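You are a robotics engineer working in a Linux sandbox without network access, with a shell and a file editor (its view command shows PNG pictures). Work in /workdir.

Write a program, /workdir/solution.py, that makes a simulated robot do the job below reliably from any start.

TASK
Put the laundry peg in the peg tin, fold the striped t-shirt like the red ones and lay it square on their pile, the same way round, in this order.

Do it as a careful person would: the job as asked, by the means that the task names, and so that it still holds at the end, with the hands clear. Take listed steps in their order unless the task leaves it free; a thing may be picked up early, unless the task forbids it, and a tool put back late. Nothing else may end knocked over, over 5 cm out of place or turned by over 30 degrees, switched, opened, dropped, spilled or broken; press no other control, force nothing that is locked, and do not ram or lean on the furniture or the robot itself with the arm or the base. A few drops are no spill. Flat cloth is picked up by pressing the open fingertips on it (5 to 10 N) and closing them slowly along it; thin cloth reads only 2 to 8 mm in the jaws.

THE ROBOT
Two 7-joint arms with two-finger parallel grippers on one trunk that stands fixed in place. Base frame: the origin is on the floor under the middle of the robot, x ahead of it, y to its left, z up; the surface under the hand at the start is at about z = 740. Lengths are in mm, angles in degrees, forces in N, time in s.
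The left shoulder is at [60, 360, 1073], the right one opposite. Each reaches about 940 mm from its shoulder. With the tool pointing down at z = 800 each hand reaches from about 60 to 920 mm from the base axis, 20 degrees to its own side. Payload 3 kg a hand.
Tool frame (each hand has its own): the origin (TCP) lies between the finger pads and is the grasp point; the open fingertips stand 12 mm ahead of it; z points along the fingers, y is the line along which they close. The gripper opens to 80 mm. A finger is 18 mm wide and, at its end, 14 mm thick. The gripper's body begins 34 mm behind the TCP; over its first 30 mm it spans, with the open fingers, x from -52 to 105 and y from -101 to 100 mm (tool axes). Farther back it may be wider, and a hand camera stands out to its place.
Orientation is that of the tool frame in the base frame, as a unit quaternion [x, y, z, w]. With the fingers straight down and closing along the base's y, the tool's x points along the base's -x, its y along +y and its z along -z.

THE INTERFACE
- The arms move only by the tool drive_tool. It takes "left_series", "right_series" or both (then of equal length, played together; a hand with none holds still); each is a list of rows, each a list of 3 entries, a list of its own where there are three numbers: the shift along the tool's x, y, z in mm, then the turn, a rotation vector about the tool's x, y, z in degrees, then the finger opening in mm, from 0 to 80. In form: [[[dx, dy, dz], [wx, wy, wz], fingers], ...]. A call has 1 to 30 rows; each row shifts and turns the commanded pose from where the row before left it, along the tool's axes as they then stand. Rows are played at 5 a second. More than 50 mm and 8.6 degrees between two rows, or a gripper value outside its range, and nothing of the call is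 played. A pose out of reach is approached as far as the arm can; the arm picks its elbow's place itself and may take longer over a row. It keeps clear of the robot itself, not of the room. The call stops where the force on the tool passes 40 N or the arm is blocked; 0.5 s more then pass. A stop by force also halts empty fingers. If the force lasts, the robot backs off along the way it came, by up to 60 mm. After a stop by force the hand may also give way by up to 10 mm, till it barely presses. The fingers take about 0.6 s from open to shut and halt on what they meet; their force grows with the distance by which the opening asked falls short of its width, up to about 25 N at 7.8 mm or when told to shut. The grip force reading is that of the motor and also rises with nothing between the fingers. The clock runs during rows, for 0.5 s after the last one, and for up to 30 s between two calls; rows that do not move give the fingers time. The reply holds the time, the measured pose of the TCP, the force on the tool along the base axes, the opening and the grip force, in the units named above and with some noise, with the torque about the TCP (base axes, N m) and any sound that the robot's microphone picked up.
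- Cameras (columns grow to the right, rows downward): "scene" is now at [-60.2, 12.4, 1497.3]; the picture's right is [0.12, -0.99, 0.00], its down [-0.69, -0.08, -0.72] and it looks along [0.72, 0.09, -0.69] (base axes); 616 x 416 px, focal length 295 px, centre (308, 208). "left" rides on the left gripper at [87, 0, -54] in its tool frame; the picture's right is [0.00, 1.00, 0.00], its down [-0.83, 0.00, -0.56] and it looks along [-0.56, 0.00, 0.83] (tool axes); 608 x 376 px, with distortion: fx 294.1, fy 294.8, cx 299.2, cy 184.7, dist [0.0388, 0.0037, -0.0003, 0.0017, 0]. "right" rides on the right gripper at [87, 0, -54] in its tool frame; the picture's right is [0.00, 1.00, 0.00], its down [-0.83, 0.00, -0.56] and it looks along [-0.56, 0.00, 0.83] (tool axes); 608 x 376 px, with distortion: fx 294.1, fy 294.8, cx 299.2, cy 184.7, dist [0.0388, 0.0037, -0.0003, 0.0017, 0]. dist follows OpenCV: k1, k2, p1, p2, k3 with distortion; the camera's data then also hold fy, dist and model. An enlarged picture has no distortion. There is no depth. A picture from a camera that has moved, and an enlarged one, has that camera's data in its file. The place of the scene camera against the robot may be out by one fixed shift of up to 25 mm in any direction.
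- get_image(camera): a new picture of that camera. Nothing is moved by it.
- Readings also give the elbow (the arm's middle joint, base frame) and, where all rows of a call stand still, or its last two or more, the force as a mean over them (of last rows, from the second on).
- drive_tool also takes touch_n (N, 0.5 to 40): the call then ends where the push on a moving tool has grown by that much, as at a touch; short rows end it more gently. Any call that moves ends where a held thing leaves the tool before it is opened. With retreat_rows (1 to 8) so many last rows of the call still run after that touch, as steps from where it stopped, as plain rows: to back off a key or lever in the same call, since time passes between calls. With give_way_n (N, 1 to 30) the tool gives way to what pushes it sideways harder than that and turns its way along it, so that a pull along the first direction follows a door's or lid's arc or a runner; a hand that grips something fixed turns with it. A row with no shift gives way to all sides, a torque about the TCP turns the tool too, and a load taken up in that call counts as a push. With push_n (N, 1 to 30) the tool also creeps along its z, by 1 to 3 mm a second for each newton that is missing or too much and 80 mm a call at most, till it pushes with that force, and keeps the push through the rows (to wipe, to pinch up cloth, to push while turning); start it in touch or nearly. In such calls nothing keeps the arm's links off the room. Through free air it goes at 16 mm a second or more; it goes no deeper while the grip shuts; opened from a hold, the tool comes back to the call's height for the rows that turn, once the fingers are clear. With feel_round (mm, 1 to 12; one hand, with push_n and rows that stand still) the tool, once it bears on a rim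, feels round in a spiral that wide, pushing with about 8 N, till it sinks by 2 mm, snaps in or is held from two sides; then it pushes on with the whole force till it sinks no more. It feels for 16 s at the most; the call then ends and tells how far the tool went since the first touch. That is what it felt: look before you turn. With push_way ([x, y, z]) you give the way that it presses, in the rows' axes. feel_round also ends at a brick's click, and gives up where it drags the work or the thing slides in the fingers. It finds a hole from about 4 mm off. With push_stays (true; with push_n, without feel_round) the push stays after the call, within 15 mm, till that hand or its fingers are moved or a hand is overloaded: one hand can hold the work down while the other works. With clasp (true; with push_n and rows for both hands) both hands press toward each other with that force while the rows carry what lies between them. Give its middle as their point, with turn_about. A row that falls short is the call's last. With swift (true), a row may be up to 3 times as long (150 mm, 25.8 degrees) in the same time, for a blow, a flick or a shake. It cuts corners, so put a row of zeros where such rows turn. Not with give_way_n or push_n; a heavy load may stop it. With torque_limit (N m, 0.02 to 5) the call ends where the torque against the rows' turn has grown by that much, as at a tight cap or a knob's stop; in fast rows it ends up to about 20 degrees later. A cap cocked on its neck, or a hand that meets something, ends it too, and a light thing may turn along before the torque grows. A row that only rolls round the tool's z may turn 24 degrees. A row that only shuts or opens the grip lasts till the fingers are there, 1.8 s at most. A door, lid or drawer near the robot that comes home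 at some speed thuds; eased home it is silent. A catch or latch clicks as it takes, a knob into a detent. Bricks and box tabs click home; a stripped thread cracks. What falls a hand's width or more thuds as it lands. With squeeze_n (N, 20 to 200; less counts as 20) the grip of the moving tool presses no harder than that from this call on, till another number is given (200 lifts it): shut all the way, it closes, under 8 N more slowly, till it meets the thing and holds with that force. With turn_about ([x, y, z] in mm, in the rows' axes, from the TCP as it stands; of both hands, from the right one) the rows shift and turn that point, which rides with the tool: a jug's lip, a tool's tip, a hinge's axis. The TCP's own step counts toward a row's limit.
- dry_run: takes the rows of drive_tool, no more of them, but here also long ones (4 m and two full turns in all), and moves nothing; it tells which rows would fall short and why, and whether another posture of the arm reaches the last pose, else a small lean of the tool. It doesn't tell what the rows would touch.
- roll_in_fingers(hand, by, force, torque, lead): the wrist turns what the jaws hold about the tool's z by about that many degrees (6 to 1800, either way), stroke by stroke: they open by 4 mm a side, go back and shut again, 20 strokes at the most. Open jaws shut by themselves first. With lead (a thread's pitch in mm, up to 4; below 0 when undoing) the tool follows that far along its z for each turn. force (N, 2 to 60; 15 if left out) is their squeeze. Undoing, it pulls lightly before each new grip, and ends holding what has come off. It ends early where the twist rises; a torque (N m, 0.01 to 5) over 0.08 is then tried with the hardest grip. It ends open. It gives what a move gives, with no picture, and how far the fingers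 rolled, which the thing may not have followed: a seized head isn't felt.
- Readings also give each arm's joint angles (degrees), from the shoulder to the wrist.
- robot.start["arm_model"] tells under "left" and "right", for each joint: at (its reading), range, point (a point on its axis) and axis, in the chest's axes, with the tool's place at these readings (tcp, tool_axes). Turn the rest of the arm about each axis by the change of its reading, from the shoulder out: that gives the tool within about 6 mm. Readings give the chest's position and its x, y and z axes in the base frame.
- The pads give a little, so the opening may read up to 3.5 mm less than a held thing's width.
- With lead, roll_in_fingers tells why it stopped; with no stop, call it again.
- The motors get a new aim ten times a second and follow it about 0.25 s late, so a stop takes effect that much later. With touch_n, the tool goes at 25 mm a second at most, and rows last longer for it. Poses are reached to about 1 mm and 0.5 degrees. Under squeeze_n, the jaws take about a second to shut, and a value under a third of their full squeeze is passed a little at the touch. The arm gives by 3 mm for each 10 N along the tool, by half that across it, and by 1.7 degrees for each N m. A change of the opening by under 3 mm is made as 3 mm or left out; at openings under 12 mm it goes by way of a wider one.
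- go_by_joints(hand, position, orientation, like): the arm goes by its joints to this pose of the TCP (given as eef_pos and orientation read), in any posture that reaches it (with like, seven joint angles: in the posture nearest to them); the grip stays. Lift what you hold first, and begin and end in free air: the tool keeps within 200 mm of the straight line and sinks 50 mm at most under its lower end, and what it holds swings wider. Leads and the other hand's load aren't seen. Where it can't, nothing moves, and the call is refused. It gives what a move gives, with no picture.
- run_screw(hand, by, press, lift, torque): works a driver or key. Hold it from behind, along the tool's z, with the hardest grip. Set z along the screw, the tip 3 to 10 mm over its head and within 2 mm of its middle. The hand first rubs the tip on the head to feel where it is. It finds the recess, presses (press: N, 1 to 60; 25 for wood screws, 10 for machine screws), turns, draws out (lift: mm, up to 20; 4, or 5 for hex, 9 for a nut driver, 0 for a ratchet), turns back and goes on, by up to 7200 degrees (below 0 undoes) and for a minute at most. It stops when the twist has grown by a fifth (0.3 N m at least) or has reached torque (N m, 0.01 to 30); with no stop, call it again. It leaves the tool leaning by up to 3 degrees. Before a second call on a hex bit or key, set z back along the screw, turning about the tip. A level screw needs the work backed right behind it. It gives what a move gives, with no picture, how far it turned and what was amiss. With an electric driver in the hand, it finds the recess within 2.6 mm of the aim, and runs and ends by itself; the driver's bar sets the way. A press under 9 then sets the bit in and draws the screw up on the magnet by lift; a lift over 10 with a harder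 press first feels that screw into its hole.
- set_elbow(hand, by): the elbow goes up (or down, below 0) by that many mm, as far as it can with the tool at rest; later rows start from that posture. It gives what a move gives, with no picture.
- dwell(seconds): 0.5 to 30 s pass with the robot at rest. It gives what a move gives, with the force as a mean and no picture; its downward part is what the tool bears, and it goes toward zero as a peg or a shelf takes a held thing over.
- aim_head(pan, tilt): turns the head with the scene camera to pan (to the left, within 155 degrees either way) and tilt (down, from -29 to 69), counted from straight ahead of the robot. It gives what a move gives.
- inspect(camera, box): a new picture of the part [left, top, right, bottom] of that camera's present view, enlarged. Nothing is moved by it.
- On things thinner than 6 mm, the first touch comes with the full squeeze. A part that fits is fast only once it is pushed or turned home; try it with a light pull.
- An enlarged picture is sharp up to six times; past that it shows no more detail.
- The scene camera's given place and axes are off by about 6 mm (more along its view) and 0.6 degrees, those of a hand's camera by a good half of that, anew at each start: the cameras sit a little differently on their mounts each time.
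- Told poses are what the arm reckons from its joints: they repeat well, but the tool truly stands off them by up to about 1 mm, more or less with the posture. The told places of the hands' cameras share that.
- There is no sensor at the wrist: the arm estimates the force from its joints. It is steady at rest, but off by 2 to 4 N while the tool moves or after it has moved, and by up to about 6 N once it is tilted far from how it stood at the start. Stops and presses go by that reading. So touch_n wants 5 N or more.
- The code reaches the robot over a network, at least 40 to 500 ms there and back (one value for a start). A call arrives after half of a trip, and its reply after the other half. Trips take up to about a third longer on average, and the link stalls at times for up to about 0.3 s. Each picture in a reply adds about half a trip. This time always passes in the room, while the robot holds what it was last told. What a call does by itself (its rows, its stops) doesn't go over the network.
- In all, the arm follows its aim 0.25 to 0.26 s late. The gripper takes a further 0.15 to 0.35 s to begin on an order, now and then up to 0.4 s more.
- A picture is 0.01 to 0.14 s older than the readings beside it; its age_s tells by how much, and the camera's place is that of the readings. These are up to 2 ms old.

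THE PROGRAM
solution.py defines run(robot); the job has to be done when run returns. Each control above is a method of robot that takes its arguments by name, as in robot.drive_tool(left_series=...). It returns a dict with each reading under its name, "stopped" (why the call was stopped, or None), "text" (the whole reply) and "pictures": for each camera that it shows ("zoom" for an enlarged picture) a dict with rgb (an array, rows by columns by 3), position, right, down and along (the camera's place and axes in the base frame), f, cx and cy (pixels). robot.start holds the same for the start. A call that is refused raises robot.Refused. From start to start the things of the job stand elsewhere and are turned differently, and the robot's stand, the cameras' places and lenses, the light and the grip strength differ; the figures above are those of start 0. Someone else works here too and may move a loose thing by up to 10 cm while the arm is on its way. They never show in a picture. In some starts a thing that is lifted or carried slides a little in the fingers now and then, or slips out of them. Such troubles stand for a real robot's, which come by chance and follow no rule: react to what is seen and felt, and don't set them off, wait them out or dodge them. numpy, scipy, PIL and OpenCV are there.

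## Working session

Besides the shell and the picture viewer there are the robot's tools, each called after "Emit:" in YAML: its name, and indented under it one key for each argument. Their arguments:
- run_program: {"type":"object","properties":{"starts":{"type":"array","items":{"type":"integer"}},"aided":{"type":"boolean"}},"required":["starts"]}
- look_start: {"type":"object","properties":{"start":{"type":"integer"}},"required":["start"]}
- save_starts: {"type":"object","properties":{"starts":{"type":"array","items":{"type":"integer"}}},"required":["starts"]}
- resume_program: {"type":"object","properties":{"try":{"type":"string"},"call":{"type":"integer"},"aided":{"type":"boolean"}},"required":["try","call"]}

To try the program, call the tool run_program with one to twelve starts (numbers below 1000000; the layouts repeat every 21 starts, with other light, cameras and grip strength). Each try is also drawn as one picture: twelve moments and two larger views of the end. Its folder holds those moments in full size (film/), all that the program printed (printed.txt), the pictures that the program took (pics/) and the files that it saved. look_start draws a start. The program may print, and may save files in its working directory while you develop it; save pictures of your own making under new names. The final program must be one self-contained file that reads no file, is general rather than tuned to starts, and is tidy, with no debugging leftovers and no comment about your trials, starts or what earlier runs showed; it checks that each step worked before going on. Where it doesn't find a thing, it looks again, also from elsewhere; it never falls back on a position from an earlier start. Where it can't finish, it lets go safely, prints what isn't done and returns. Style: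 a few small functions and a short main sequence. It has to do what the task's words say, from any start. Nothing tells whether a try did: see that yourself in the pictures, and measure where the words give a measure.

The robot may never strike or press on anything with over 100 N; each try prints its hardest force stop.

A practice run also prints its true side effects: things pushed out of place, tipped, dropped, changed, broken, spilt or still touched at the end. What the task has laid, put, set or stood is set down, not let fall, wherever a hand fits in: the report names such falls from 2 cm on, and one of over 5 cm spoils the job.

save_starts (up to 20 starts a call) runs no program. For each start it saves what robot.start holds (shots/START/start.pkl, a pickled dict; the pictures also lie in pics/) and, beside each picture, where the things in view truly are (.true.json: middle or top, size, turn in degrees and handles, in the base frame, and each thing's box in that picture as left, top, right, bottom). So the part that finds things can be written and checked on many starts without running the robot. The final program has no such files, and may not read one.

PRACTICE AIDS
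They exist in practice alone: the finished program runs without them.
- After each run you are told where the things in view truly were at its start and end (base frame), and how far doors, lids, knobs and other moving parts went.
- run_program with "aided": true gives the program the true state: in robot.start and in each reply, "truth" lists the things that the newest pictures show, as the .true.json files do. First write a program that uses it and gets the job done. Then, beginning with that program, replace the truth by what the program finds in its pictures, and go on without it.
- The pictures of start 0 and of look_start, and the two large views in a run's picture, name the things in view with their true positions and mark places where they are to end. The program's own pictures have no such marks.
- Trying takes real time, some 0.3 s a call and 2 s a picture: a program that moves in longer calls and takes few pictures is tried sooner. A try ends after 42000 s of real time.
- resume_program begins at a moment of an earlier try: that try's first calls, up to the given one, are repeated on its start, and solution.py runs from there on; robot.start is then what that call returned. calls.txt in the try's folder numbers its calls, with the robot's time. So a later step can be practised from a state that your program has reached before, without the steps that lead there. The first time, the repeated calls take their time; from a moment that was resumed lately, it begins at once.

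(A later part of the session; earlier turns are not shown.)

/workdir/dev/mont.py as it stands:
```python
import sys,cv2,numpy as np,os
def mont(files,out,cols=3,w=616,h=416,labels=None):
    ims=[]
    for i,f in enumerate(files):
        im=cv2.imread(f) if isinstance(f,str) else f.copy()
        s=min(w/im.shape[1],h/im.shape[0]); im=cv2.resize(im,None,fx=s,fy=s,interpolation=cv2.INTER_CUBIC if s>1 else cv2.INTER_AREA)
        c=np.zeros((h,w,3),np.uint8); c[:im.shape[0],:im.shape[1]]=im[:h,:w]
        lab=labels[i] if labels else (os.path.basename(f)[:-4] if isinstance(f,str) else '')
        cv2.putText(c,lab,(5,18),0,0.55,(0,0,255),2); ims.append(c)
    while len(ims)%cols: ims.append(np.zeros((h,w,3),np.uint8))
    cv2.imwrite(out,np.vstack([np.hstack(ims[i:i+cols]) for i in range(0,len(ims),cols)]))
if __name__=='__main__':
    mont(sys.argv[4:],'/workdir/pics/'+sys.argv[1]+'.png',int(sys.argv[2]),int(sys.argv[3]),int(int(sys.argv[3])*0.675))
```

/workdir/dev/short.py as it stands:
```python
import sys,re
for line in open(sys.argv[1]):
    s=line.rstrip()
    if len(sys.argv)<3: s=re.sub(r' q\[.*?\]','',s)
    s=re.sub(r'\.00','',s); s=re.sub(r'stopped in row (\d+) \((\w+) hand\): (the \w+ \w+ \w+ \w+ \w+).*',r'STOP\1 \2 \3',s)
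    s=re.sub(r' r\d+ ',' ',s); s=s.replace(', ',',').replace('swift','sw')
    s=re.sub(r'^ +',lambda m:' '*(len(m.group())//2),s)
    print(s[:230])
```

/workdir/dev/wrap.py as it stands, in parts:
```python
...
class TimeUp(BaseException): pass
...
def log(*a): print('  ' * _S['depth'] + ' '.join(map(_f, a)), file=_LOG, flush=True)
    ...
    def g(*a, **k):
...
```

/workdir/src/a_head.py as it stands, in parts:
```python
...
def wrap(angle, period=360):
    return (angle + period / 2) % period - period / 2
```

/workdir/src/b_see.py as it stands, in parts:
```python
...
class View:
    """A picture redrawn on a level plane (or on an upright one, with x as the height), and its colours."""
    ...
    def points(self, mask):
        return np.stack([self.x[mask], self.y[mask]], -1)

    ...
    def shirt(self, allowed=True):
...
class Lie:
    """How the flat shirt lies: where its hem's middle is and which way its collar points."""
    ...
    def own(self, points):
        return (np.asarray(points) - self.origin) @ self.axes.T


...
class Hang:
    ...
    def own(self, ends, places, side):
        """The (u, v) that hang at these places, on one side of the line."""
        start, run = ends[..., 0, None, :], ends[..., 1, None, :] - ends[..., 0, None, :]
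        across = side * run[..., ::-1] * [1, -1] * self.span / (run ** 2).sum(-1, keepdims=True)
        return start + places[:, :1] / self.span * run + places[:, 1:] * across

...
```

```bash
cd /workdir; python3 dev/short.py runs/022_start26/log.txt q | awk '/#121 /,/#127 /' | cut -c1-260; python3 dev/short.py runs/022_start26/log.txt q | awk '/#218 /,/#224 /'| cut -c1-260;  python3 dev/short.py runs/022_start26/log.txt q | awk '/#177 /,/#188 /'| cut -c1-260; grep -n "^ *#12[2-6] " runs/022_start26/log.txt | cut -c1-400
```

```text
 #121 t213.6 sw L[469,377,1020] F[0,0,-1] w79.5 g0 q[-23,-21,20,148,9,53,-54] R[650,-72,1207] F[-1,0,-1] w79.5 g0 q[24,25,2,63,2,98,26]
  truth (678,-84,749) ((786,-299,742),(600,-271,755),(571,59,744),(903,13,757)) neck (658,-56,746) open 0.62 top 795 {c:((793,-300,750),(908,11,742),(569,75,746),(556,-282,750))}
  view v26_fold_sides
 < flatness 0.77
 < near_crease (Lie([652.6,-296.0],86.4),57.72)
 > pinch_far_side . {h:Lie([634.5,-292.0],84.7),s:Lie([739.9,-357.0],101.9)}
  #123 t217.0 sw L[856,23,800] F[-1,0,0] w40.3 g0 q[18,84,16,27,-18,49,-6] R[795,-289,788] F[2,1,-1] w39.5 g0 q[1,56,6,76,-7,49,-76]
  SHORT left 38 0 [859.0,23.7,762.0]
  SHORT right 26 0 [792.5,-288.7,762.0]
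  #124 t217.8 push_n L[856,23,797] F[-2,-1,0] w40.3 g0 q[18,85,16,27,-18,49,-6] R[795,-289,784] F[1,1,-2] w39.5 g0 q[1,56,6,76,-7,49,-76]
  #125 t219.2 sw L[855,24,790] F[-2,0,0] w50.4 g0 q[19,86,16,25,-18,49,-6] R[789,-288,782] F[0,-1,-1] w49.6 g0 q[1,55,6,78,-7,47,-76]
  SHORT left 28 0 [855.1,22.9,762.0]
  SHORT right 20 0 [788.5,-288.3,762.0]
  #126 t220.0 push_n L[855,24,788] F[-1,0,0] w50.4 g0 q[19,87,16,24,-18,50,-7] R[788,-288,779] F[0,0,-2] w49.6 g0 q[1,55,6,78,-7,47,-76]
  !  pinch_far_side the fingers took no cloth
 #127 t221.7 L[856,23,858] F[-1,-1,-1] w78.4 g0 q[18,71,12,43,-14,46,-6] R[788,-288,848] F[-1,1,-1] w77.6 g0 q[0,48,7,80,-6,52,-76]
 #218 t431.2 sw L[470,376,1021] F[0,0,-1] w80.1 g0 q[-15,-21,13,148,6,53,-52] R[652,-72,1208] F[0,1,-1] w80.1 g0 q[15,26,14,62,-4,98,28]
  truth (640,-89,716) ((529,-248,616),(684,-302,747),(871,-28,756),(560,31,566)) neck (647,99,747) open 0.59 top 764 {c:((692,-308,751),(877,-36,745),(577,93,744),(521,-232,633))}
  view v43_fold_sides
 < flatness 0.78
 < near_crease (Lie([660.7,-288.8],90.0),0)
 > pinch_far_side . {h:Lie([548.8,-245.3],65.0),s:Lie([562.6,-287.5],75.6)}
  #220 t434.3 sw L[840,1,765] F[-2,-1,0] w40.0 g0 q[22,86,10,30,-12,45,-7] R[700,-293,760] F[0,1,-3] w40.0 g0 q[-6,44,12,103,-14,34,-50]
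  #221 t435.1 push_n L[839,1,761] F[-1,-1,-1] w40.0 g0 q[22,86,10,29,-12,45,-7] R[700,-294,756] F[2,1,-2] w40.0 g0 q[-6,45,12,103,-14,34,-50]
  #222 t436.4 sw L[835,2,761] F[-1,-1,-1] w50.1 g0 q[19,82,14,38,-17,42,-5] R[695,-293,762] F[-1,0,0] w50.1 g0 q[-5,44,11,105,-15,33,-49]
  #223 t438.2 push_n L[838,0,759] F[-1,0,6] w49.8 g0 q[20,86,14,30,-16,44,-6] R[695,-294,755] F[-1,1,7] w50.1 g0 q[-5,45,11,104,-15,33,-50]
  !  pinch_far_side the fingers took no cloth
 #224 t441.2 L[838,1,823] F[0,-1,0] w78.1 g0 q[18,72,14,46,-17,43,-4] R[695,-294,822] F[-1,1,-3] w78.1 g0 q[-7,36,14,107,-13,38,-51]
  #177 t337.0 push_n L[805,100,757] F[-2,-1,7] w2.2 g45 q[4,69,20,62,-6,44,-72] R[853,-221,758] F[2,3,3] w2.8 g45 q[-5,70,21,63,-10,37,-52]
 < pinch_far_side {r:sleeve,l:hem}
 < lies_true True
 > fold_side . Lie([667.6,119.7],-89.5) {r:(181.90,352.70),l:(137.15,14.45)} -1
  #178 t340.2 L[721,106,766] F[-1,-2,-1] w2.2 g45 q[16,49,5,96,-22,23,-51] R[678,-234,766] F[2,3,0] w2.8 g44 q[0,40,9,115,-33,14,-53]
  #179 t342.4 L[688,106,866] F[-1,-1,1] w20.2 g0 q[15,33,7,108,-20,28,-52] R[646,-233,865] F[3,1,0] w19.6 g0 q[-6,24,17,125,-27,20,-58]
< fold_sides -89.46
> fold_in_half . . -89.46
 #180 t345.1 sw L[471,377,1019] F[-1,-1,0] w80.1 g0 q[-2,-20,0,148,0,52,-48] R[675,-72,1152] F[1,0,-4] w79.8 g0 q[15,32,14,60,-4,96,27]
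  truth (657,-111,747) ((630,116,747),(719,104,751),(685,-209,761),(662,-227,746)) neck (639,-303,742) open 0.49 top 782 {c:((712,-304,754),(760,106,746),(587,117,746),(545,-274,745))}
  view v37_fold_in_half
 < outline_of ([655.1,-96.2],421.75,180.89,-95.96)
 > pinch_right_end . [..] ([655.1,-96.2],421.75,180.89,-95.96) right 30 13
  #182 t348.3 sw L[380,520,1100] F[-2,-1,0] w80.1 g0 q[-20,-36,-6,148,-4,68,-23] R[380,-519,1100] F[0,0,-2] w79.8 g0 q[-12,-36,-13,148,-8,68,-19]
  #183 t351.5 sw L[561,-160,883] F[-1,0,-1] w80.1 g0 q[27,39,21,100,-35,27,35] R[709,-436,881] F[1,-2,-2] w79.8 g0 q[-3,43,-5,81,2,76,-3]
  #184 t353.1 sw L[559,-292,767] F[-1,-2,1] w45.1 g0 q[43,69,16,61,-34,34,36] R[710,-304,766] F[0,0,0] w44.8 g0 q[5,54,-1,80,5,66,7]
  #185 t356.1 push_n L[566,-272,758] F[-1,-1,5] w0.0 g32 q[41,68,15,66,-35,32,36] R[710,-280,758] F[-1,0,6] w2.5 g45 q[6,55,0,79,5,65,9]
  #186 t357.4 sw L[558,-287,761] F[-1,-1,-1] w54.9 g0 q[42,69,16,62,-34,34,36]
  #187 t360.7 push_n L[565,-262,758] F[0,-2,5] w0.0 g34 q[40,66,15,69,-35,30,37]
  !  pinch_right_end the fingers took no cloth
 !  fold_in_half the fingers took no cloth
> let_go . .
 #188 t362.3 L[564,-261,813] F[-2,-1,0] w28.0 g0 q[39,58,16,74,-33,32,36]
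232:    #123 t217.0 r2273 swift L[856,23,800] F[-1,0,0] w40.3 g0 q[18,84,16,27,-18,49,-6] R[795,-289,788] F[2,1,-1] w39.5 g0 q[1,56,6,76,-7,49,-76] 
235:    #124 t217.8 r2276 push_n L[856,23,797] F[-2,-1,0] w40.3 g0 q[18,85,16,27,-18,49,-6] R[795,-289,784] F[1,1,-2] w39.5 g0 q[1,56,6,76,-7,49,-76] 
236:    #125 t219.2 r2280 swift L[855,24,790] F[-2,0,0] w50.4 g0 q[19,86,16,25,-18,49,-6] R[789,-288,782] F[0,-1,-1] w49.6 g0 q[1,55,6,78,-7,47,-76] 
239:    #126 t220.0 r2282 push_n L[855,24,788] F[-1,0,0] w50.4 g0 q[19,87,16,24,-18,50,-7] R[788,-288,779] F[0,0,-2] w49.6 g0 q[1,55,6,78,-7,47,-76] 
```

```bash
cd /workdir; python3 dev/short.py runs/022_start29/log.txt | awk '/#134 /,/#140 /' | cut -c1-260; python3 dev/short.py runs/022_start42/log.txt | awk '/#91 /,/#96 /' | cut -c1-260;  python3 dev/short.py runs/022_start42/log.txt | awk '/#118 /,/#124 /' | cut -c1-260; python3 dev/mont.py m 3 520 runs/022_start26/v26*.png runs/022_start26/v43*.png runs/022_start26/v37*.png runs/022_start29/v28*.png runs/022_start42/v19*.png runs/022_start42/v24*.png
```

```text
 #134 t265.3 sw L[469,325,1020] F[0,0,0] w79.7 g0 R[654,-123,1199] F[1,1,1] w79.9 g0
  truth (628,-98,747) ((586,-329,752),(738,-296,742),(823,-5,742),(622,2,757)) neck (586,86,743) open 0.62 top 775 {c:((738,-296,742),(818,5,750),(534,99,747),(534,-304,757))}
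  view v28_fold_sides
 < flatness 0.91
 < near_crease (Lie([610.9,-315.5],89.0),6.48)
 > pinch_far_side . {h:Lie([576.9,-291.3],88.0),s:Lie([520.0,-270.1],77.9)}
  #136 t268.8 sw L[784,30,762] F[-1,0,2] w39.7 g0 R[736,-280,762] F[1,0,0] w40.0 g0
  #137 t271.2 push_n L[765,32,756] F[0,1,5] w0.0 g1 R[716,-279,755] F[4,2,8] w2.4 g43
  #138 t272.6 sw L[780,31,759] F[-1,0,2] w50.0 g0
  #139 t274.9 push_n L[755,35,757] F[0,-1,5] w15.9 g0
  !  pinch_far_side the fingers took no cloth
 #140 t276.5 L[755,36,823] F[1,2,0] w44.3 g0
 #91 t207.1 sw L[604,10,1209] F[-1,-1,2] w79.4 g0 R[470,-441,1019] F[2,0,-1] w79.7 g0
  truth (649,5,747) ((771,228,742),(593,223,768),(552,-126,745),(856,-101,748)) neck (607,-184,742) open 0.68 top 778 {c:((569,-195,749),(856,-101,748),(777,227,751),(545,227,744))}
  view v19_fold_sides
 < flatness 1
 < near_crease (Lie([645.0,228.7],-90.9),8.37)
 > pinch_far_side . {h:Lie([626.9,228.5],-88.7),s:Lie([632.9,233.9],-91.8)}
  #93 t210.7 sw L[785,216,762] F[-1,1,2] w39.5 g0 R[819,-121,763] F[1,0,-1] w39.7 g0
  #94 t213.5 push_n L[765,215,755] F[-1,0,6] w2.0 g42 R[799,-118,755] F[-1,0,9] w1.0 g1
 < pinch_far_side {r:sleeve,l:hem}
 > hang_taut . .
  #95 t216.6 L[670,175,1212] F[-1,1,0] w2.0 g42 R[669,-155,1209] F[0,1,-2] w0.6 g0
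  !  hang_taut it slipped out of the fingers
 #96 t218.4 R[669,-154,1280] F[2,2,0] w28.6 g0
 #118 t280.6 sw L[604,10,1208] F[0,0,1] w79.4 g0 R[469,-440,1020] F[1,0,-1] w79.6 g0
  truth (647,-2,747) ((583,228,757),(752,206,742),(860,-109,746),(553,-108,763)) neck (616,-194,742) open 0.66 top 773 {c:((547,-185,747),(860,-109,746),(763,206,743),(557,203,749))}
  view v24_fold_sides
 < flatness 0.96
 < near_crease (Lie([651.2,217.8],-93.3),7.45)
 > pinch_far_side . {h:Lie([603.4,196.7],-85.2),s:Lie([583.4,182.4],-81.9)}
  #120 t284.1 sw L[762,189,761] F[0,-2,1] w39.5 g0 R[826,-136,765] F[-1,2,6] w39.6 g0
  #121 t286.9 push_n L[743,187,755] F[0,0,6] w1.7 g42 R[807,-138,762] F[3,1,4] w0.0 g33
  #122 t288.4 sw R[821,-135,762] F[3,2,5] w49.6 g0
  #123 t291.6 push_n R[797,-136,757] F[1,2,7] w0.0 g0
  !  pinch_far_side the fingers took no cloth
 #124 t293.6 R[796,-136,823] F[1,0,0] w28.0 g0
```

View /workdir/pics/m.png

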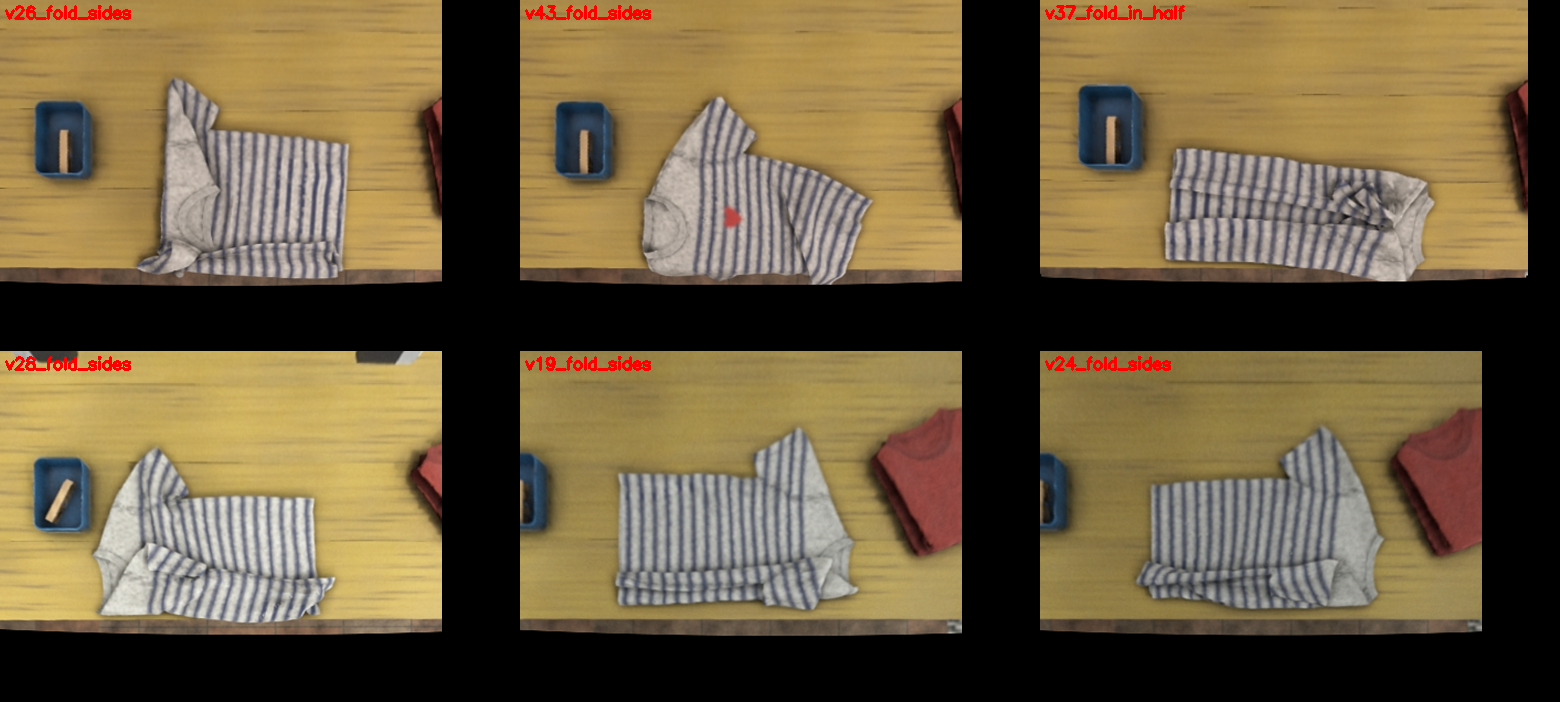

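```bash
cd /workdir; cat dev/t_sq.py | head -30; cat > dev/t_sl.py <<'E'
import sys,re,glob,pickle,json
exec(open('src/a_head.py').read()+open('src/b_see.py').read())
rows=[]
for d in sorted(glob.glob('runs/01[6-9]_start*')+glob.glob('runs/02*_start*')):
    try: L=open(d+'/log.txt').read().split('\n')
    except: continue
    v=None
    for i,s in enumerate(L):
        t=s.strip()
        if t.startswith('view'): v=t.split()[1]
        m=re.match(r'> pinch_far_side \. \{h:Lie\(\[(.*?)\],(.*?)\),s:Lie\(\[(.*?)\],(.*?)\)',t)
        if not m: continue
        lie=Lie(eval(m[3]),float(m[4])); hl=Lie(eval(m[1]),float(m[2]))
        sl='L' if lie.axes[1,1]>0 else 'R'
        calls=[x for x in L[i+1:i+8] if x.strip().startswith('#')]
        if len(calls)<2 or 'push_n' not in calls[1]: continue
        pic,a,k,tr=pickle.load(open(f'{d}/{v}.pkl','rb'))
        view=View(pic,*a,**k); pts=view.points(view.shirt())
        out=[]
        for hand,l in ((sl,lie),('R' if sl=='L' else 'L',hl)):
            p=eval(re.search(hand+r'(\[.*?\])',calls[0])[1]); mm=re.search(hand+r'(\[.*?\]) F(\[.*?\]) w([\d.]+) g(\d+)',calls[1])
            u,vv=l.own(pts).T; pu,pv=l.own(p[:2])
            if l is lie: mar=vv[np.abs(u-pu)<4].max(initial=0)-pv
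            else: mar=pv-vv[np.abs(u-pu+10*l.far)<4].min(initial=999)
            out.append((round(mar),float(mm[3]),int(mm[4]),eval(mm[1])[2],eval(mm[2])[2]))
        rows.append((out,d[5:],v[:3],sl,round(wrap(lie.angle-hl.angle))))
for r in sorted(rows): print(r)
E
python3 dev/t_sl.py
```

```text
import sys, glob, pickle, numpy as np
exec(open('/workdir/src/a_head.py').read() + open('/workdir/src/b_see.py').read())
ims=[]
for p in sorted(glob.glob(sys.argv[1])):
    pic, a, k, truth = pickle.load(open(p, 'rb'))
    view = View(pic, *a, **k)
    m=view.footprint(view.shirt(),12)
    t=[t for t in truth if t['name'].startswith('striped')][0]
    print(p,{k:v for k,v in t.items() if k not in('box','name')}, [(t['centre'],t['yaw']) for t in truth if t['name'].startswith('folded')])
    big=View(pic,np.array(t['centre'][:2])-190,np.array(t['centre'][:2])+190,a[2],0.75).rgb
    im=view.rgb.copy(); im[m&~morph(m,cv2.MORPH_ERODE,3)]=(0,255,0)
    ims.append(np.vstack([cv2.resize(big[::-1,::-1,::-1],(480,480)),cv2.resize(im[::-1,::-1,::-1],(480,446))]))
cv2.imwrite('pics/m.png',np.hstack(ims))
([(-4, 2.2, 20, 755, 7), (14, 4.5, 7, 755, 6)], '019_start23', 'v20', 'L', 10)
([(-1, 0.0, 32, 757, 6), (16, 2.3, 44, 756, 4)], '019_start22', 'v20', 'L', -12)
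([(1, 40.3, 0, 797, 0), (17, 39.5, 0, 784, -2)], '022_start26', 'v26', 'L', 17)
([(2, 4.9, 16, 758, 6), (17, 2.5, 36, 755, 8)], '022_start44', 'v23', 'L', -15)
([(5, 1.0, 1, 755, 9), (14, 2.0, 42, 755, 6)], '022_start42', 'v19', 'R', -3)
([(5, 2.5, 12, 757, 8), (17, 2.2, 42, 755, 6)], '022_start45', 'v22', 'L', -8)
([(5, 3.7, 13, 755, 5), (17, 3.2, 43, 755, 6)], '022_start46', 'v30', 'R', 16)
([(6, 0.0, 32, 756, 6), (19, 2.4, 42, 755, 4)], '019_start37', 'v16', 'L', 10)
([(6, 40.0, 0, 761, -1), (21, 40.0, 0, 756, -2)], '022_start26', 'v43', 'L', 11)
([(7, 0.0, 1, 756, 5), (15, 2.4, 43, 755, 8)], '022_start29', 'v28', 'L', -10)
([(7, 2.1, 30, 757, 7), (21, 2.6, 30, 755, 5)], '022_start59', 'v25', 'L', -17)
([(8, 0.0, 33, 762, 4), (20, 1.7, 42, 755, 6)], '022_start42', 'v24', 'R', 3)
([(8, 2.1, 30, 758, 6), (16, 2.1, 30, 756, 6)], '022_start59', 'v27', 'L', -9)
([(8, 2.3, 21, 757, 5), (17, 2.3, 21, 756, 5)], '022_start55', 'v27', 'R', -6)
([(8, 3.1, 22, 754, 6), (18, 3.1, 43, 755, 6)], '022_start46', 'v26', 'R', 5)
([(11, 1.9, 8, 755, 4), (13, 3.2, 11, 755, 6)], '019_start23', 'v24', 'L', -28)
([(11, 2.5, 8, 757, 6), (20, 2.5, 21, 756, 7)], '022_start55', 'v25', 'R', -3)
([(11, 2.8, 45, 758, 3), (16, 2.2, 45, 757, 7)], '022_start26', 'v36', 'R', 12)
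([(11, 2.9, 6, 756, 4), (17, 2.5, 36, 755, 6)], '022_start44', 'v25', 'L', -14)
([(11, 3.2, 18, 756, 7), (14, 2.2, 37, 756, 5)], '019_start34', 'v33', 'L', -9)
([(11, 9.9, 1, 755, 7), (16, 2.6, 30, 756, 8)], '022_start59', 'v23', 'L', 5)
([(12, 0.0, 21, 756, 4), (18, 2.3, 28, 755, 6)], '019_start31', 'v24', 'R', -3)
([(12, 1.8, 36, 757, 6), (18, 2.1, 36, 755, 6)], '022_start49', 'v28', 'R', 13)
([(12, 2.2, 12, 757, 4), (17, 2.3, 36, 755, 5)], '022_start44', 'v27', 'L', -14)
([(12, 2.2, 37, 755, 5), (17, 2.5, 37, 755, 2)], '019_start34', 'v29', 'L', -18)
([(12, 8.0, 2, 754, 5), (15, 2.6, 26, 755, 6)], '022_start57', 'v32', 'L', -9)
([(13, 1.8, 22, 758, 5), (15, 3.1, 26, 756, 2)], '019_start25', 'v23', 'L', -12)
([(13, 2.4, 10, 756, 7), (20, 3.2, 26, 754, 5)], '022_start57', 'v30', 'L', -4)
([(13, 2.5, 8, 755, 5), (19, 3.1, 19, 755, 5)], '019_start21', 'v16', 'L', 4)
([(13, 2.5, 12, 758, 6), (18, 2.5, 45, 756, 6)], '022_start26', 'v34', 'R', -7)
([(13, 2.6, 9, 756, 9), (21, 2.3, 36, 754, 6)], '022_start49', 'v35', 'L', 4)
([(13, 3.6, 15, 755, 6), (17, 3.1, 43, 755, 6)], '022_start46', 'v32', 'R', 21)
([(14, 2.2, 43, 755, 6), (16, 2.4, 44, 756, 4)], '022_start46', 'v22', 'R', -6)
([(14, 2.5, 19, 754, 8), (11, 2.2, 37, 756, 1)], '019_start34', 'v27', 'L', -25)
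([(14, 2.8, 45, 758, 4), (18, 2.5, 45, 757, 4)], '022_start26', 'v32', 'R', 3)
([(14, 3.6, 12, 754, 8), (18, 3.1, 36, 755, 6)], '022_start49', 'v26', 'R', -3)
([(14, 3.9, 19, 755, 8), (19, 2.5, 42, 755, 6)], '022_start45', 'v24', 'L', -11)
([(14, 4.7, 11, 754, 7), (19, 2.3, 24, 756, 6)], '022_start43', 'v34', 'R', -4)
([(15, 0.0, 1, 757, 6), (17, 2.1, 36, 754, 6)], '022_start49', 'v37', 'L', -12)
([(15, 2.3, 16, 754, 9), (15, 2.2, 37, 755, 5)], '019_start34', 'v19', 'L', -2)
([(15, 2.5, 21, 757, 5), (19, 0.0, 16, 756, 4)], '022_start55', 'v29', 'R', 7)
([(16, 2.2, 21, 756, 6), (18, 2.0, 36, 755, 3)], '019_start30', 'v30', 'L', -10)
([(16, 2.5, 30, 756, 7), (15, 3.1, 13, 755, 6)], '019_start24', 'v30', 'L', -7)
([(16, 2.7, 24, 757, 6), (19, 2.7, 24, 755, 6)], '022_start43', 'v32', 'R', 33)
([(16, 3.4, 18, 755, 7), (17, 2.8, 26, 755, 7)], '022_start57', 'v34', 'L', -6)
([(16, 3.6, 17, 755, 7), (17, 2.4, 43, 755, 7)], '022_start46', 'v24', 'R', 13)
([(17, 2.0, 19, 756, 7), (13, 2.0, 37, 755, 6)], '019_start30', 'v32', 'L', -12)
([(17, 2.2, 20, 756, 6), (18, 2.2, 14, 755, 4)], '019_start23', 'v22', 'L', -12)
([(17, 2.2, 37, 754, 6), (14, 2.9, 37, 755, 4)], '019_start34', 'v35', 'L', -16)
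([(18, 0.0, 6, 757, 5), (20, 2.0, 44, 756, 2)], '019_start22', 'v27', 'L', 4)
([(18, 1.2, 1, 756, 7), (18, 2.5, 30, 755, 5)], '019_start24', 'v18', 'L', -20)
([(18, 1.9, 29, 754, 5), (22, 2.2, 44, 756, -1)], '019_start28', 'v18', 'L', 28)
([(18, 2.1, 39, 756, 8), (17, 2.4, 39, 755, 6)], '019_start36', 'v32', 'L', -7)
([(19, 2.0, 38, 756, 7), (21, 3.2, 36, 755, 4)], '019_start30', 'v26', 'L', -17)
([(19, 2.6, 18, 756, 9), (17, 2.6, 8, 755, 6)], '019_start23', 'v26', 'L', -22)
([(20, 0.0, 5, 757, 4), (15, 2.2, 26, 757, 3)], '019_start25', 'v25', 'L', -14)
([(20, 1.9, 17, 757, 4), (15, 2.2, 44, 754, 5)], '019_start28', 'v33', 'R', -1)
([(20, 2.1, 16, 757, 9), (16, 2.1, 39, 755, 7)], '019_start36', 'v30', 'L', -5)
([(20, 2.2, 11, 755, 6), (21, 2.5, 30, 755, 6)], '019_start24', 'v28', 'L', 6)
([(20, 2.4, 14, 756, 6), (12, 2.5, 37, 754, 6)], '019_start34', 'v23', 'L', -18)
([(20, 2.5, 18, 757, 4), (13, 2.2, 44, 755, 10)], '019_start28', 'v20', 'L', -14)
([(20, 2.8, 38, 757, 3), (18, 2.0, 37, 755, 5)], '019_start30', 'v28', 'L', -5)
([(21, 0.0, 5, 757, 5), (14, 2.1, 39, 754, 7)], '019_start36', 'v21', 'R', 16)
([(21, 1.9, 13, 756, 7), (21, 3.7, 22, 754, 5)], '019_start24', 'v16', 'L', -27)
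([(21, 1.9, 35, 754, 6), (16, 2.5, 37, 755, 6)], '019_start34', 'v25', 'L', 1)
([(21, 2.2, 10, 755, 6), (20, 2.5, 27, 755, 4)], '019_start25', 'v21', 'L', 6)
([(21, 2.6, 9, 756, 5), (15, 3.5, 24, 755, 4)], '019_start23', 'v30', 'L', -15)
([(22, 2.0, 37, 756, 6), (15, 2.2, 35, 755, 4)], '019_start34', 'v21', 'L', -18)
([(22, 2.5, 21, 757, 6), (16, 2.2, 44, 755, 6)], '019_start28', 'v22', 'L', -24)
([(23, 2.2, 30, 754, 8), (21, 2.2, 18, 755, 6)], '019_start24', 'v32', 'L', -9)
([(23, 3.6, 15, 754, 7), (16, 2.4, 43, 755, 4)], '022_start46', 'v28', 'R', 1)
([(24, 4.7, 0, 756, 7), (14, 2.2, 44, 754, 7)], '019_start28', 'v24', 'L', -8)
([(25, 0.0, 2, 756, 6), (16, 2.5, 21, 756, 3)], '019_start21', 'v18', 'L', 4)
([(26, 2.2, 15, 757, 6), (17, 1.9, 44, 756, 5)], '019_start28', 'v35', 'R', -6)
([(26, 3.0, 9, 755, 6), (12, 2.4, 37, 757, 1)], '019_start34', 'v31', 'L', -16)
([(28, 2.2, 16, 756, 2), (20, 3.8, 23, 755, 5)], '019_start23', 'v28', 'L', -14)
```

```bash
cd /workdir; cat > dev/t_pin.py <<'E'
import re,glob,sys,collections
res=collections.defaultdict(list)
for d in sorted(glob.glob(sys.argv[1])):
    L=open(d+'/log.txt').read().split('\n'); where=''; n=int(d.split('start')[-1].split('_')[0]); k=0
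    for i,s in enumerate(L):
        t=s.strip()
        if t.startswith('> '): where=t.split()[1]; k=0
        if t.startswith('#') and 'push_n' in t and where in('pinch_corner','take_far_corner','regrip','pinch_far_side','pinch_right_end'):
            k+=1
            for h,w,g in re.findall(r'([LR])\[.*?\] F\[.*?\] w([\d.]+) g(\d+)',t):
                nxt=next((x for x in L[i+1:] if x.strip().startswith('#') and f' {h}[' in x),'')
                m=re.search(h+r'\[.*?\] F\[.*?\] w([\d.]+) g(\d+)',nxt)
                ok=float(w)>0.9 and int(g)>=1
                res[(where,n%2,k)].append(f"{w}/{g}"+('' if not m or not ok or (abs(float(m[1])-float(w))<1 and abs(int(m[2])-int(g))<5) else f'>{m[1]}/{m[2]}'))
for k in sorted(res): print(k,len(res[k]),' '.join(res[k]))
E
python3 dev/t_pin.py 'runs/022_start*'
```

```text
('pinch_corner', 0, 1) 9 3.4/45 2.8/45 3.1/45 2.3/36 3.2/35 4.1/33 7.6/8 2.0/42 2.6/43
('pinch_corner', 1, 1) 15 0.5/1 3.9/8 4.8/10 2.0/42 5.0/8 1.3/1>46.3/0 4.7/9 2.6/6 4.9/5 1.2/1 2.2/5>0.4/0 4.0/26 3.9/30 2.9/5 5.2/4
('pinch_corner', 1, 2) 2 4.6/6>2.2/43 2.6/36
('pinch_far_side', 0, 1) 32 40.3/0 39.5/0 2.5/45 2.8/45 2.5/45 2.5/12 2.2/45 2.8/45 40.0/0 40.0/0 2.0/42 1.0/1 1.7/42 0.0/33 4.9/16>4.0/36 2.5/36 2.9/6 2.5/36 2.2/12 2.3/36 2.4/44 2.2/43 2.4/43 3.6/17 3.1/43 3.1/22>2.7/43 2.4/43 3.6/15 3.2/43 3.7/13 3.1/43 3.6/15
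('pinch_far_side', 0, 2) 5 50.4/0 49.6/0 49.8/0 50.1/0 0.0/0
('pinch_far_side', 1, 1) 36 0.0/1 2.4/43 2.7/24 2.7/24 2.3/24 4.7/11>3.9/24 2.5/12 2.2/42 3.9/19>3.4/42 2.5/42 3.1/36 3.6/12 2.1/36 1.8/36 2.6/9 2.3/36 0.0/1 2.1/36 2.5/21 2.5/8 2.3/21 2.3/21 0.0/16 2.5/21 2.4/10 3.2/26 8.0/2>3.2/11 2.6/26 3.4/18>3.2/26 2.8/26 9.9/1>50.4/0 2.6/30 2.1/30 2.6/30 2.1/30 2.1/30
('pinch_far_side', 1, 2) 4 15.9/0 2.1/36 3.0/21 11.2/2>3.4/10
('pinch_right_end', 0, 1) 6 0.0/32 2.5/45 1.8/36 2.0/36 3.2/36 5.6/36
('pinch_right_end', 0, 2) 1 0.0/34
('pinch_right_end', 1, 1) 12 2.0/42 1.7/42 5.0/42 4.8/42 2.3/21 2.3/21 6.7/20 5.5/21 3.4/30 2.6/30 5.5/30>3.9/30 7.0/16
('regrip', 0, 1) 10 3.1/45 2.0/44 4.2/10 2.5/42 2.8/42 2.0/42 4.1/9 4.1/7 2.0/43 3.4/7
('regrip', 1, 1) 20 3.5/43 1.9/14 1.9/19 2.7/5 2.7/4 2.3/7 2.3/8 2.2/16 2.9/16 2.1/36 2.3/16 2.6/10 4.0/33 3.0/33 3.8/13 2.9/5 2.6/11 3.2/12 2.2/26 3.9/9
('take_far_corner', 0, 1) 12 3.4/45 3.9/5 4.5/45 6.5/16 4.6/10 5.2/6 2.5/43 4.1/36 4.1/7 2.0/43 4.4/10 3.1/43
('take_far_corner', 1, 1) 21 3.8/43 4.3/15 2.7/19 4.7/24 3.9/8 3.1/4 3.4/42 2.2/22 3.4/36 4.4/36 3.6/8 4.4/35 4.0/10 3.6/33 4.3/33 5.9/19>5.3/32 2.3/7 5.3/33 6.5/12 6.0/12>5.2/26 3.9/30
```

```bash
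cd /workdir; cat dev/lays.py; python3 dev/lays.py; for s in 46 49; do python3 dev/short.py runs/022_start$s/log.txt | awk '/> fold_in_half/,/let_go/' | cut -c1-260; done
```

```text
import sys,re,glob,os,cv2,numpy as np
sys.path.insert(0,'dev'); from mont import mont
files,labels=[],[]
for d in sys.argv[3:]:
    hang=''
    for line in open(d+'/log.txt'):
        s=line.strip()
        m=re.match(r'< hang_taut Hang\(span (\d+) mis [\d.]+ (\[\[.*\]\]) depth \d+ front (\w)',s)
        if m: hang=f"{m[1]} {m[2].replace(' ','')} {m[3]}"
        if s.startswith('view') and 'fold_sides' in s:
            im=cv2.imread(f'{d}/{s.split()[1]}.png'); h,w=im.shape[:2]
            files.append(im[20:250,50:350]); labels.append(d.split('start')[-1]+s.split()[1][:3]+' '+hang)
a,b=map(int,sys.argv[2].split(':'))
print(len(files))
ims=[]
for f,l in list(zip(files,labels))[a:b]:
    f=cv2.resize(f,None,fx=1.2,fy=1.2,interpolation=cv2.INTER_CUBIC); cv2.putText(f,l,(3,14),0,0.45,(255,255,255),1); ims.append(f)
while len(ims)%5: ims.append(ims[0]*0)
cv2.imwrite('pics/'+sys.argv[1]+'.png',np.vstack([np.hstack(ims[i:i+5]) for i in range(0,len(ims),5)]))
> fold_in_half . . -89.36
 #158 t300.6 sw L[469,449,1021] F[0,-1,0] w80.1 g0 R[620,0,1154] F[0,2,1] w79.6 g0
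  truth (615,-63,750) ((577,156,745),(660,159,750),(648,-185,750),(596,-190,753)) neck (622,-251,742) open 0.49 top 776 {c:((695,-245,754),(698,164,744),(527,161,747),(516,-224,754))}
  view v33_fold_in_half
 < outline_of ([609.7,-48.0],420,180,-90)
 > pinch_right_end . [..] ([609.7,-48.0],420,180,-90) right 30 13
  #160 t303.7 sw L[380,520,1100] F[-1,0,1] w80.1 g0 R[381,-520,1098] F[1,2,-1] w79.6 g0
  #161 t306.3 sw L[536,-110,882] F[0,0,1] w80.1 g0 R[685,-392,882] F[1,0,-1] w79.6 g0
  #162 t308.0 sw L[535,-239,789] F[0,0,-1] w45.1 g0 R[684,-259,795] F[2,3,1] w44.5 g0 STOP5 right the force on the tool passed
  !  pinch_right_end STOP5 right the force on the tool passed
 !  fold_in_half STOP5 right the force on the tool passed
> let_go . .
> fold_in_half . . -88.50
 #143 t333.0 sw L[470,450,1019] F[0,0,0] w79.8 g0 R[629,-1,1154] F[-1,0,1] w80.1 g0
  truth (617,-40,748) ((595,186,755),(681,179,755),(647,-158,762),(605,-171,752)) neck (614,-233,742) open 0.50 top 776 {c:((683,-227,753),(721,177,749),(539,190,750),(519,-210,747))}
  view v29_fold_in_half
 < outline_of ([617.6,-25.0],423.15,181.09,-93.50)
 > pinch_right_end . [..] ([617.6,-25.0],423.15,181.09,-93.50) right 30 13
  #145 t336.3 sw L[379,520,1100] F[-1,1,-1] w79.8 g0 R[380,-520,1101] F[1,1,1] w80.1 g0
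  #146 t339.0 hand position orientation like
  #147 t343.2 sw L[533,-83,882] F[0,0,0] w79.8 g0 R[680,-375,882] F[1,0,2] w80.1 g0
  #148 t345.1 sw L[530,-214,794] F[1,0,0] w44.7 g0 R[679,-243,795] F[0,0,2] w45.0 g0 STOP5 right the force on the tool passed
  !  pinch_right_end STOP5 right the force on the tool passed
 !  fold_in_half STOP5 right the force on the tool passed
> let_go . .Traceback (most recent call last):
  File "/workdir/dev/lays.py", line 13, in <module>
    a,b=map(int,sys.argv[2].split(':'))
                ~~~~~~~~^^^
IndexError: list index out of range
```

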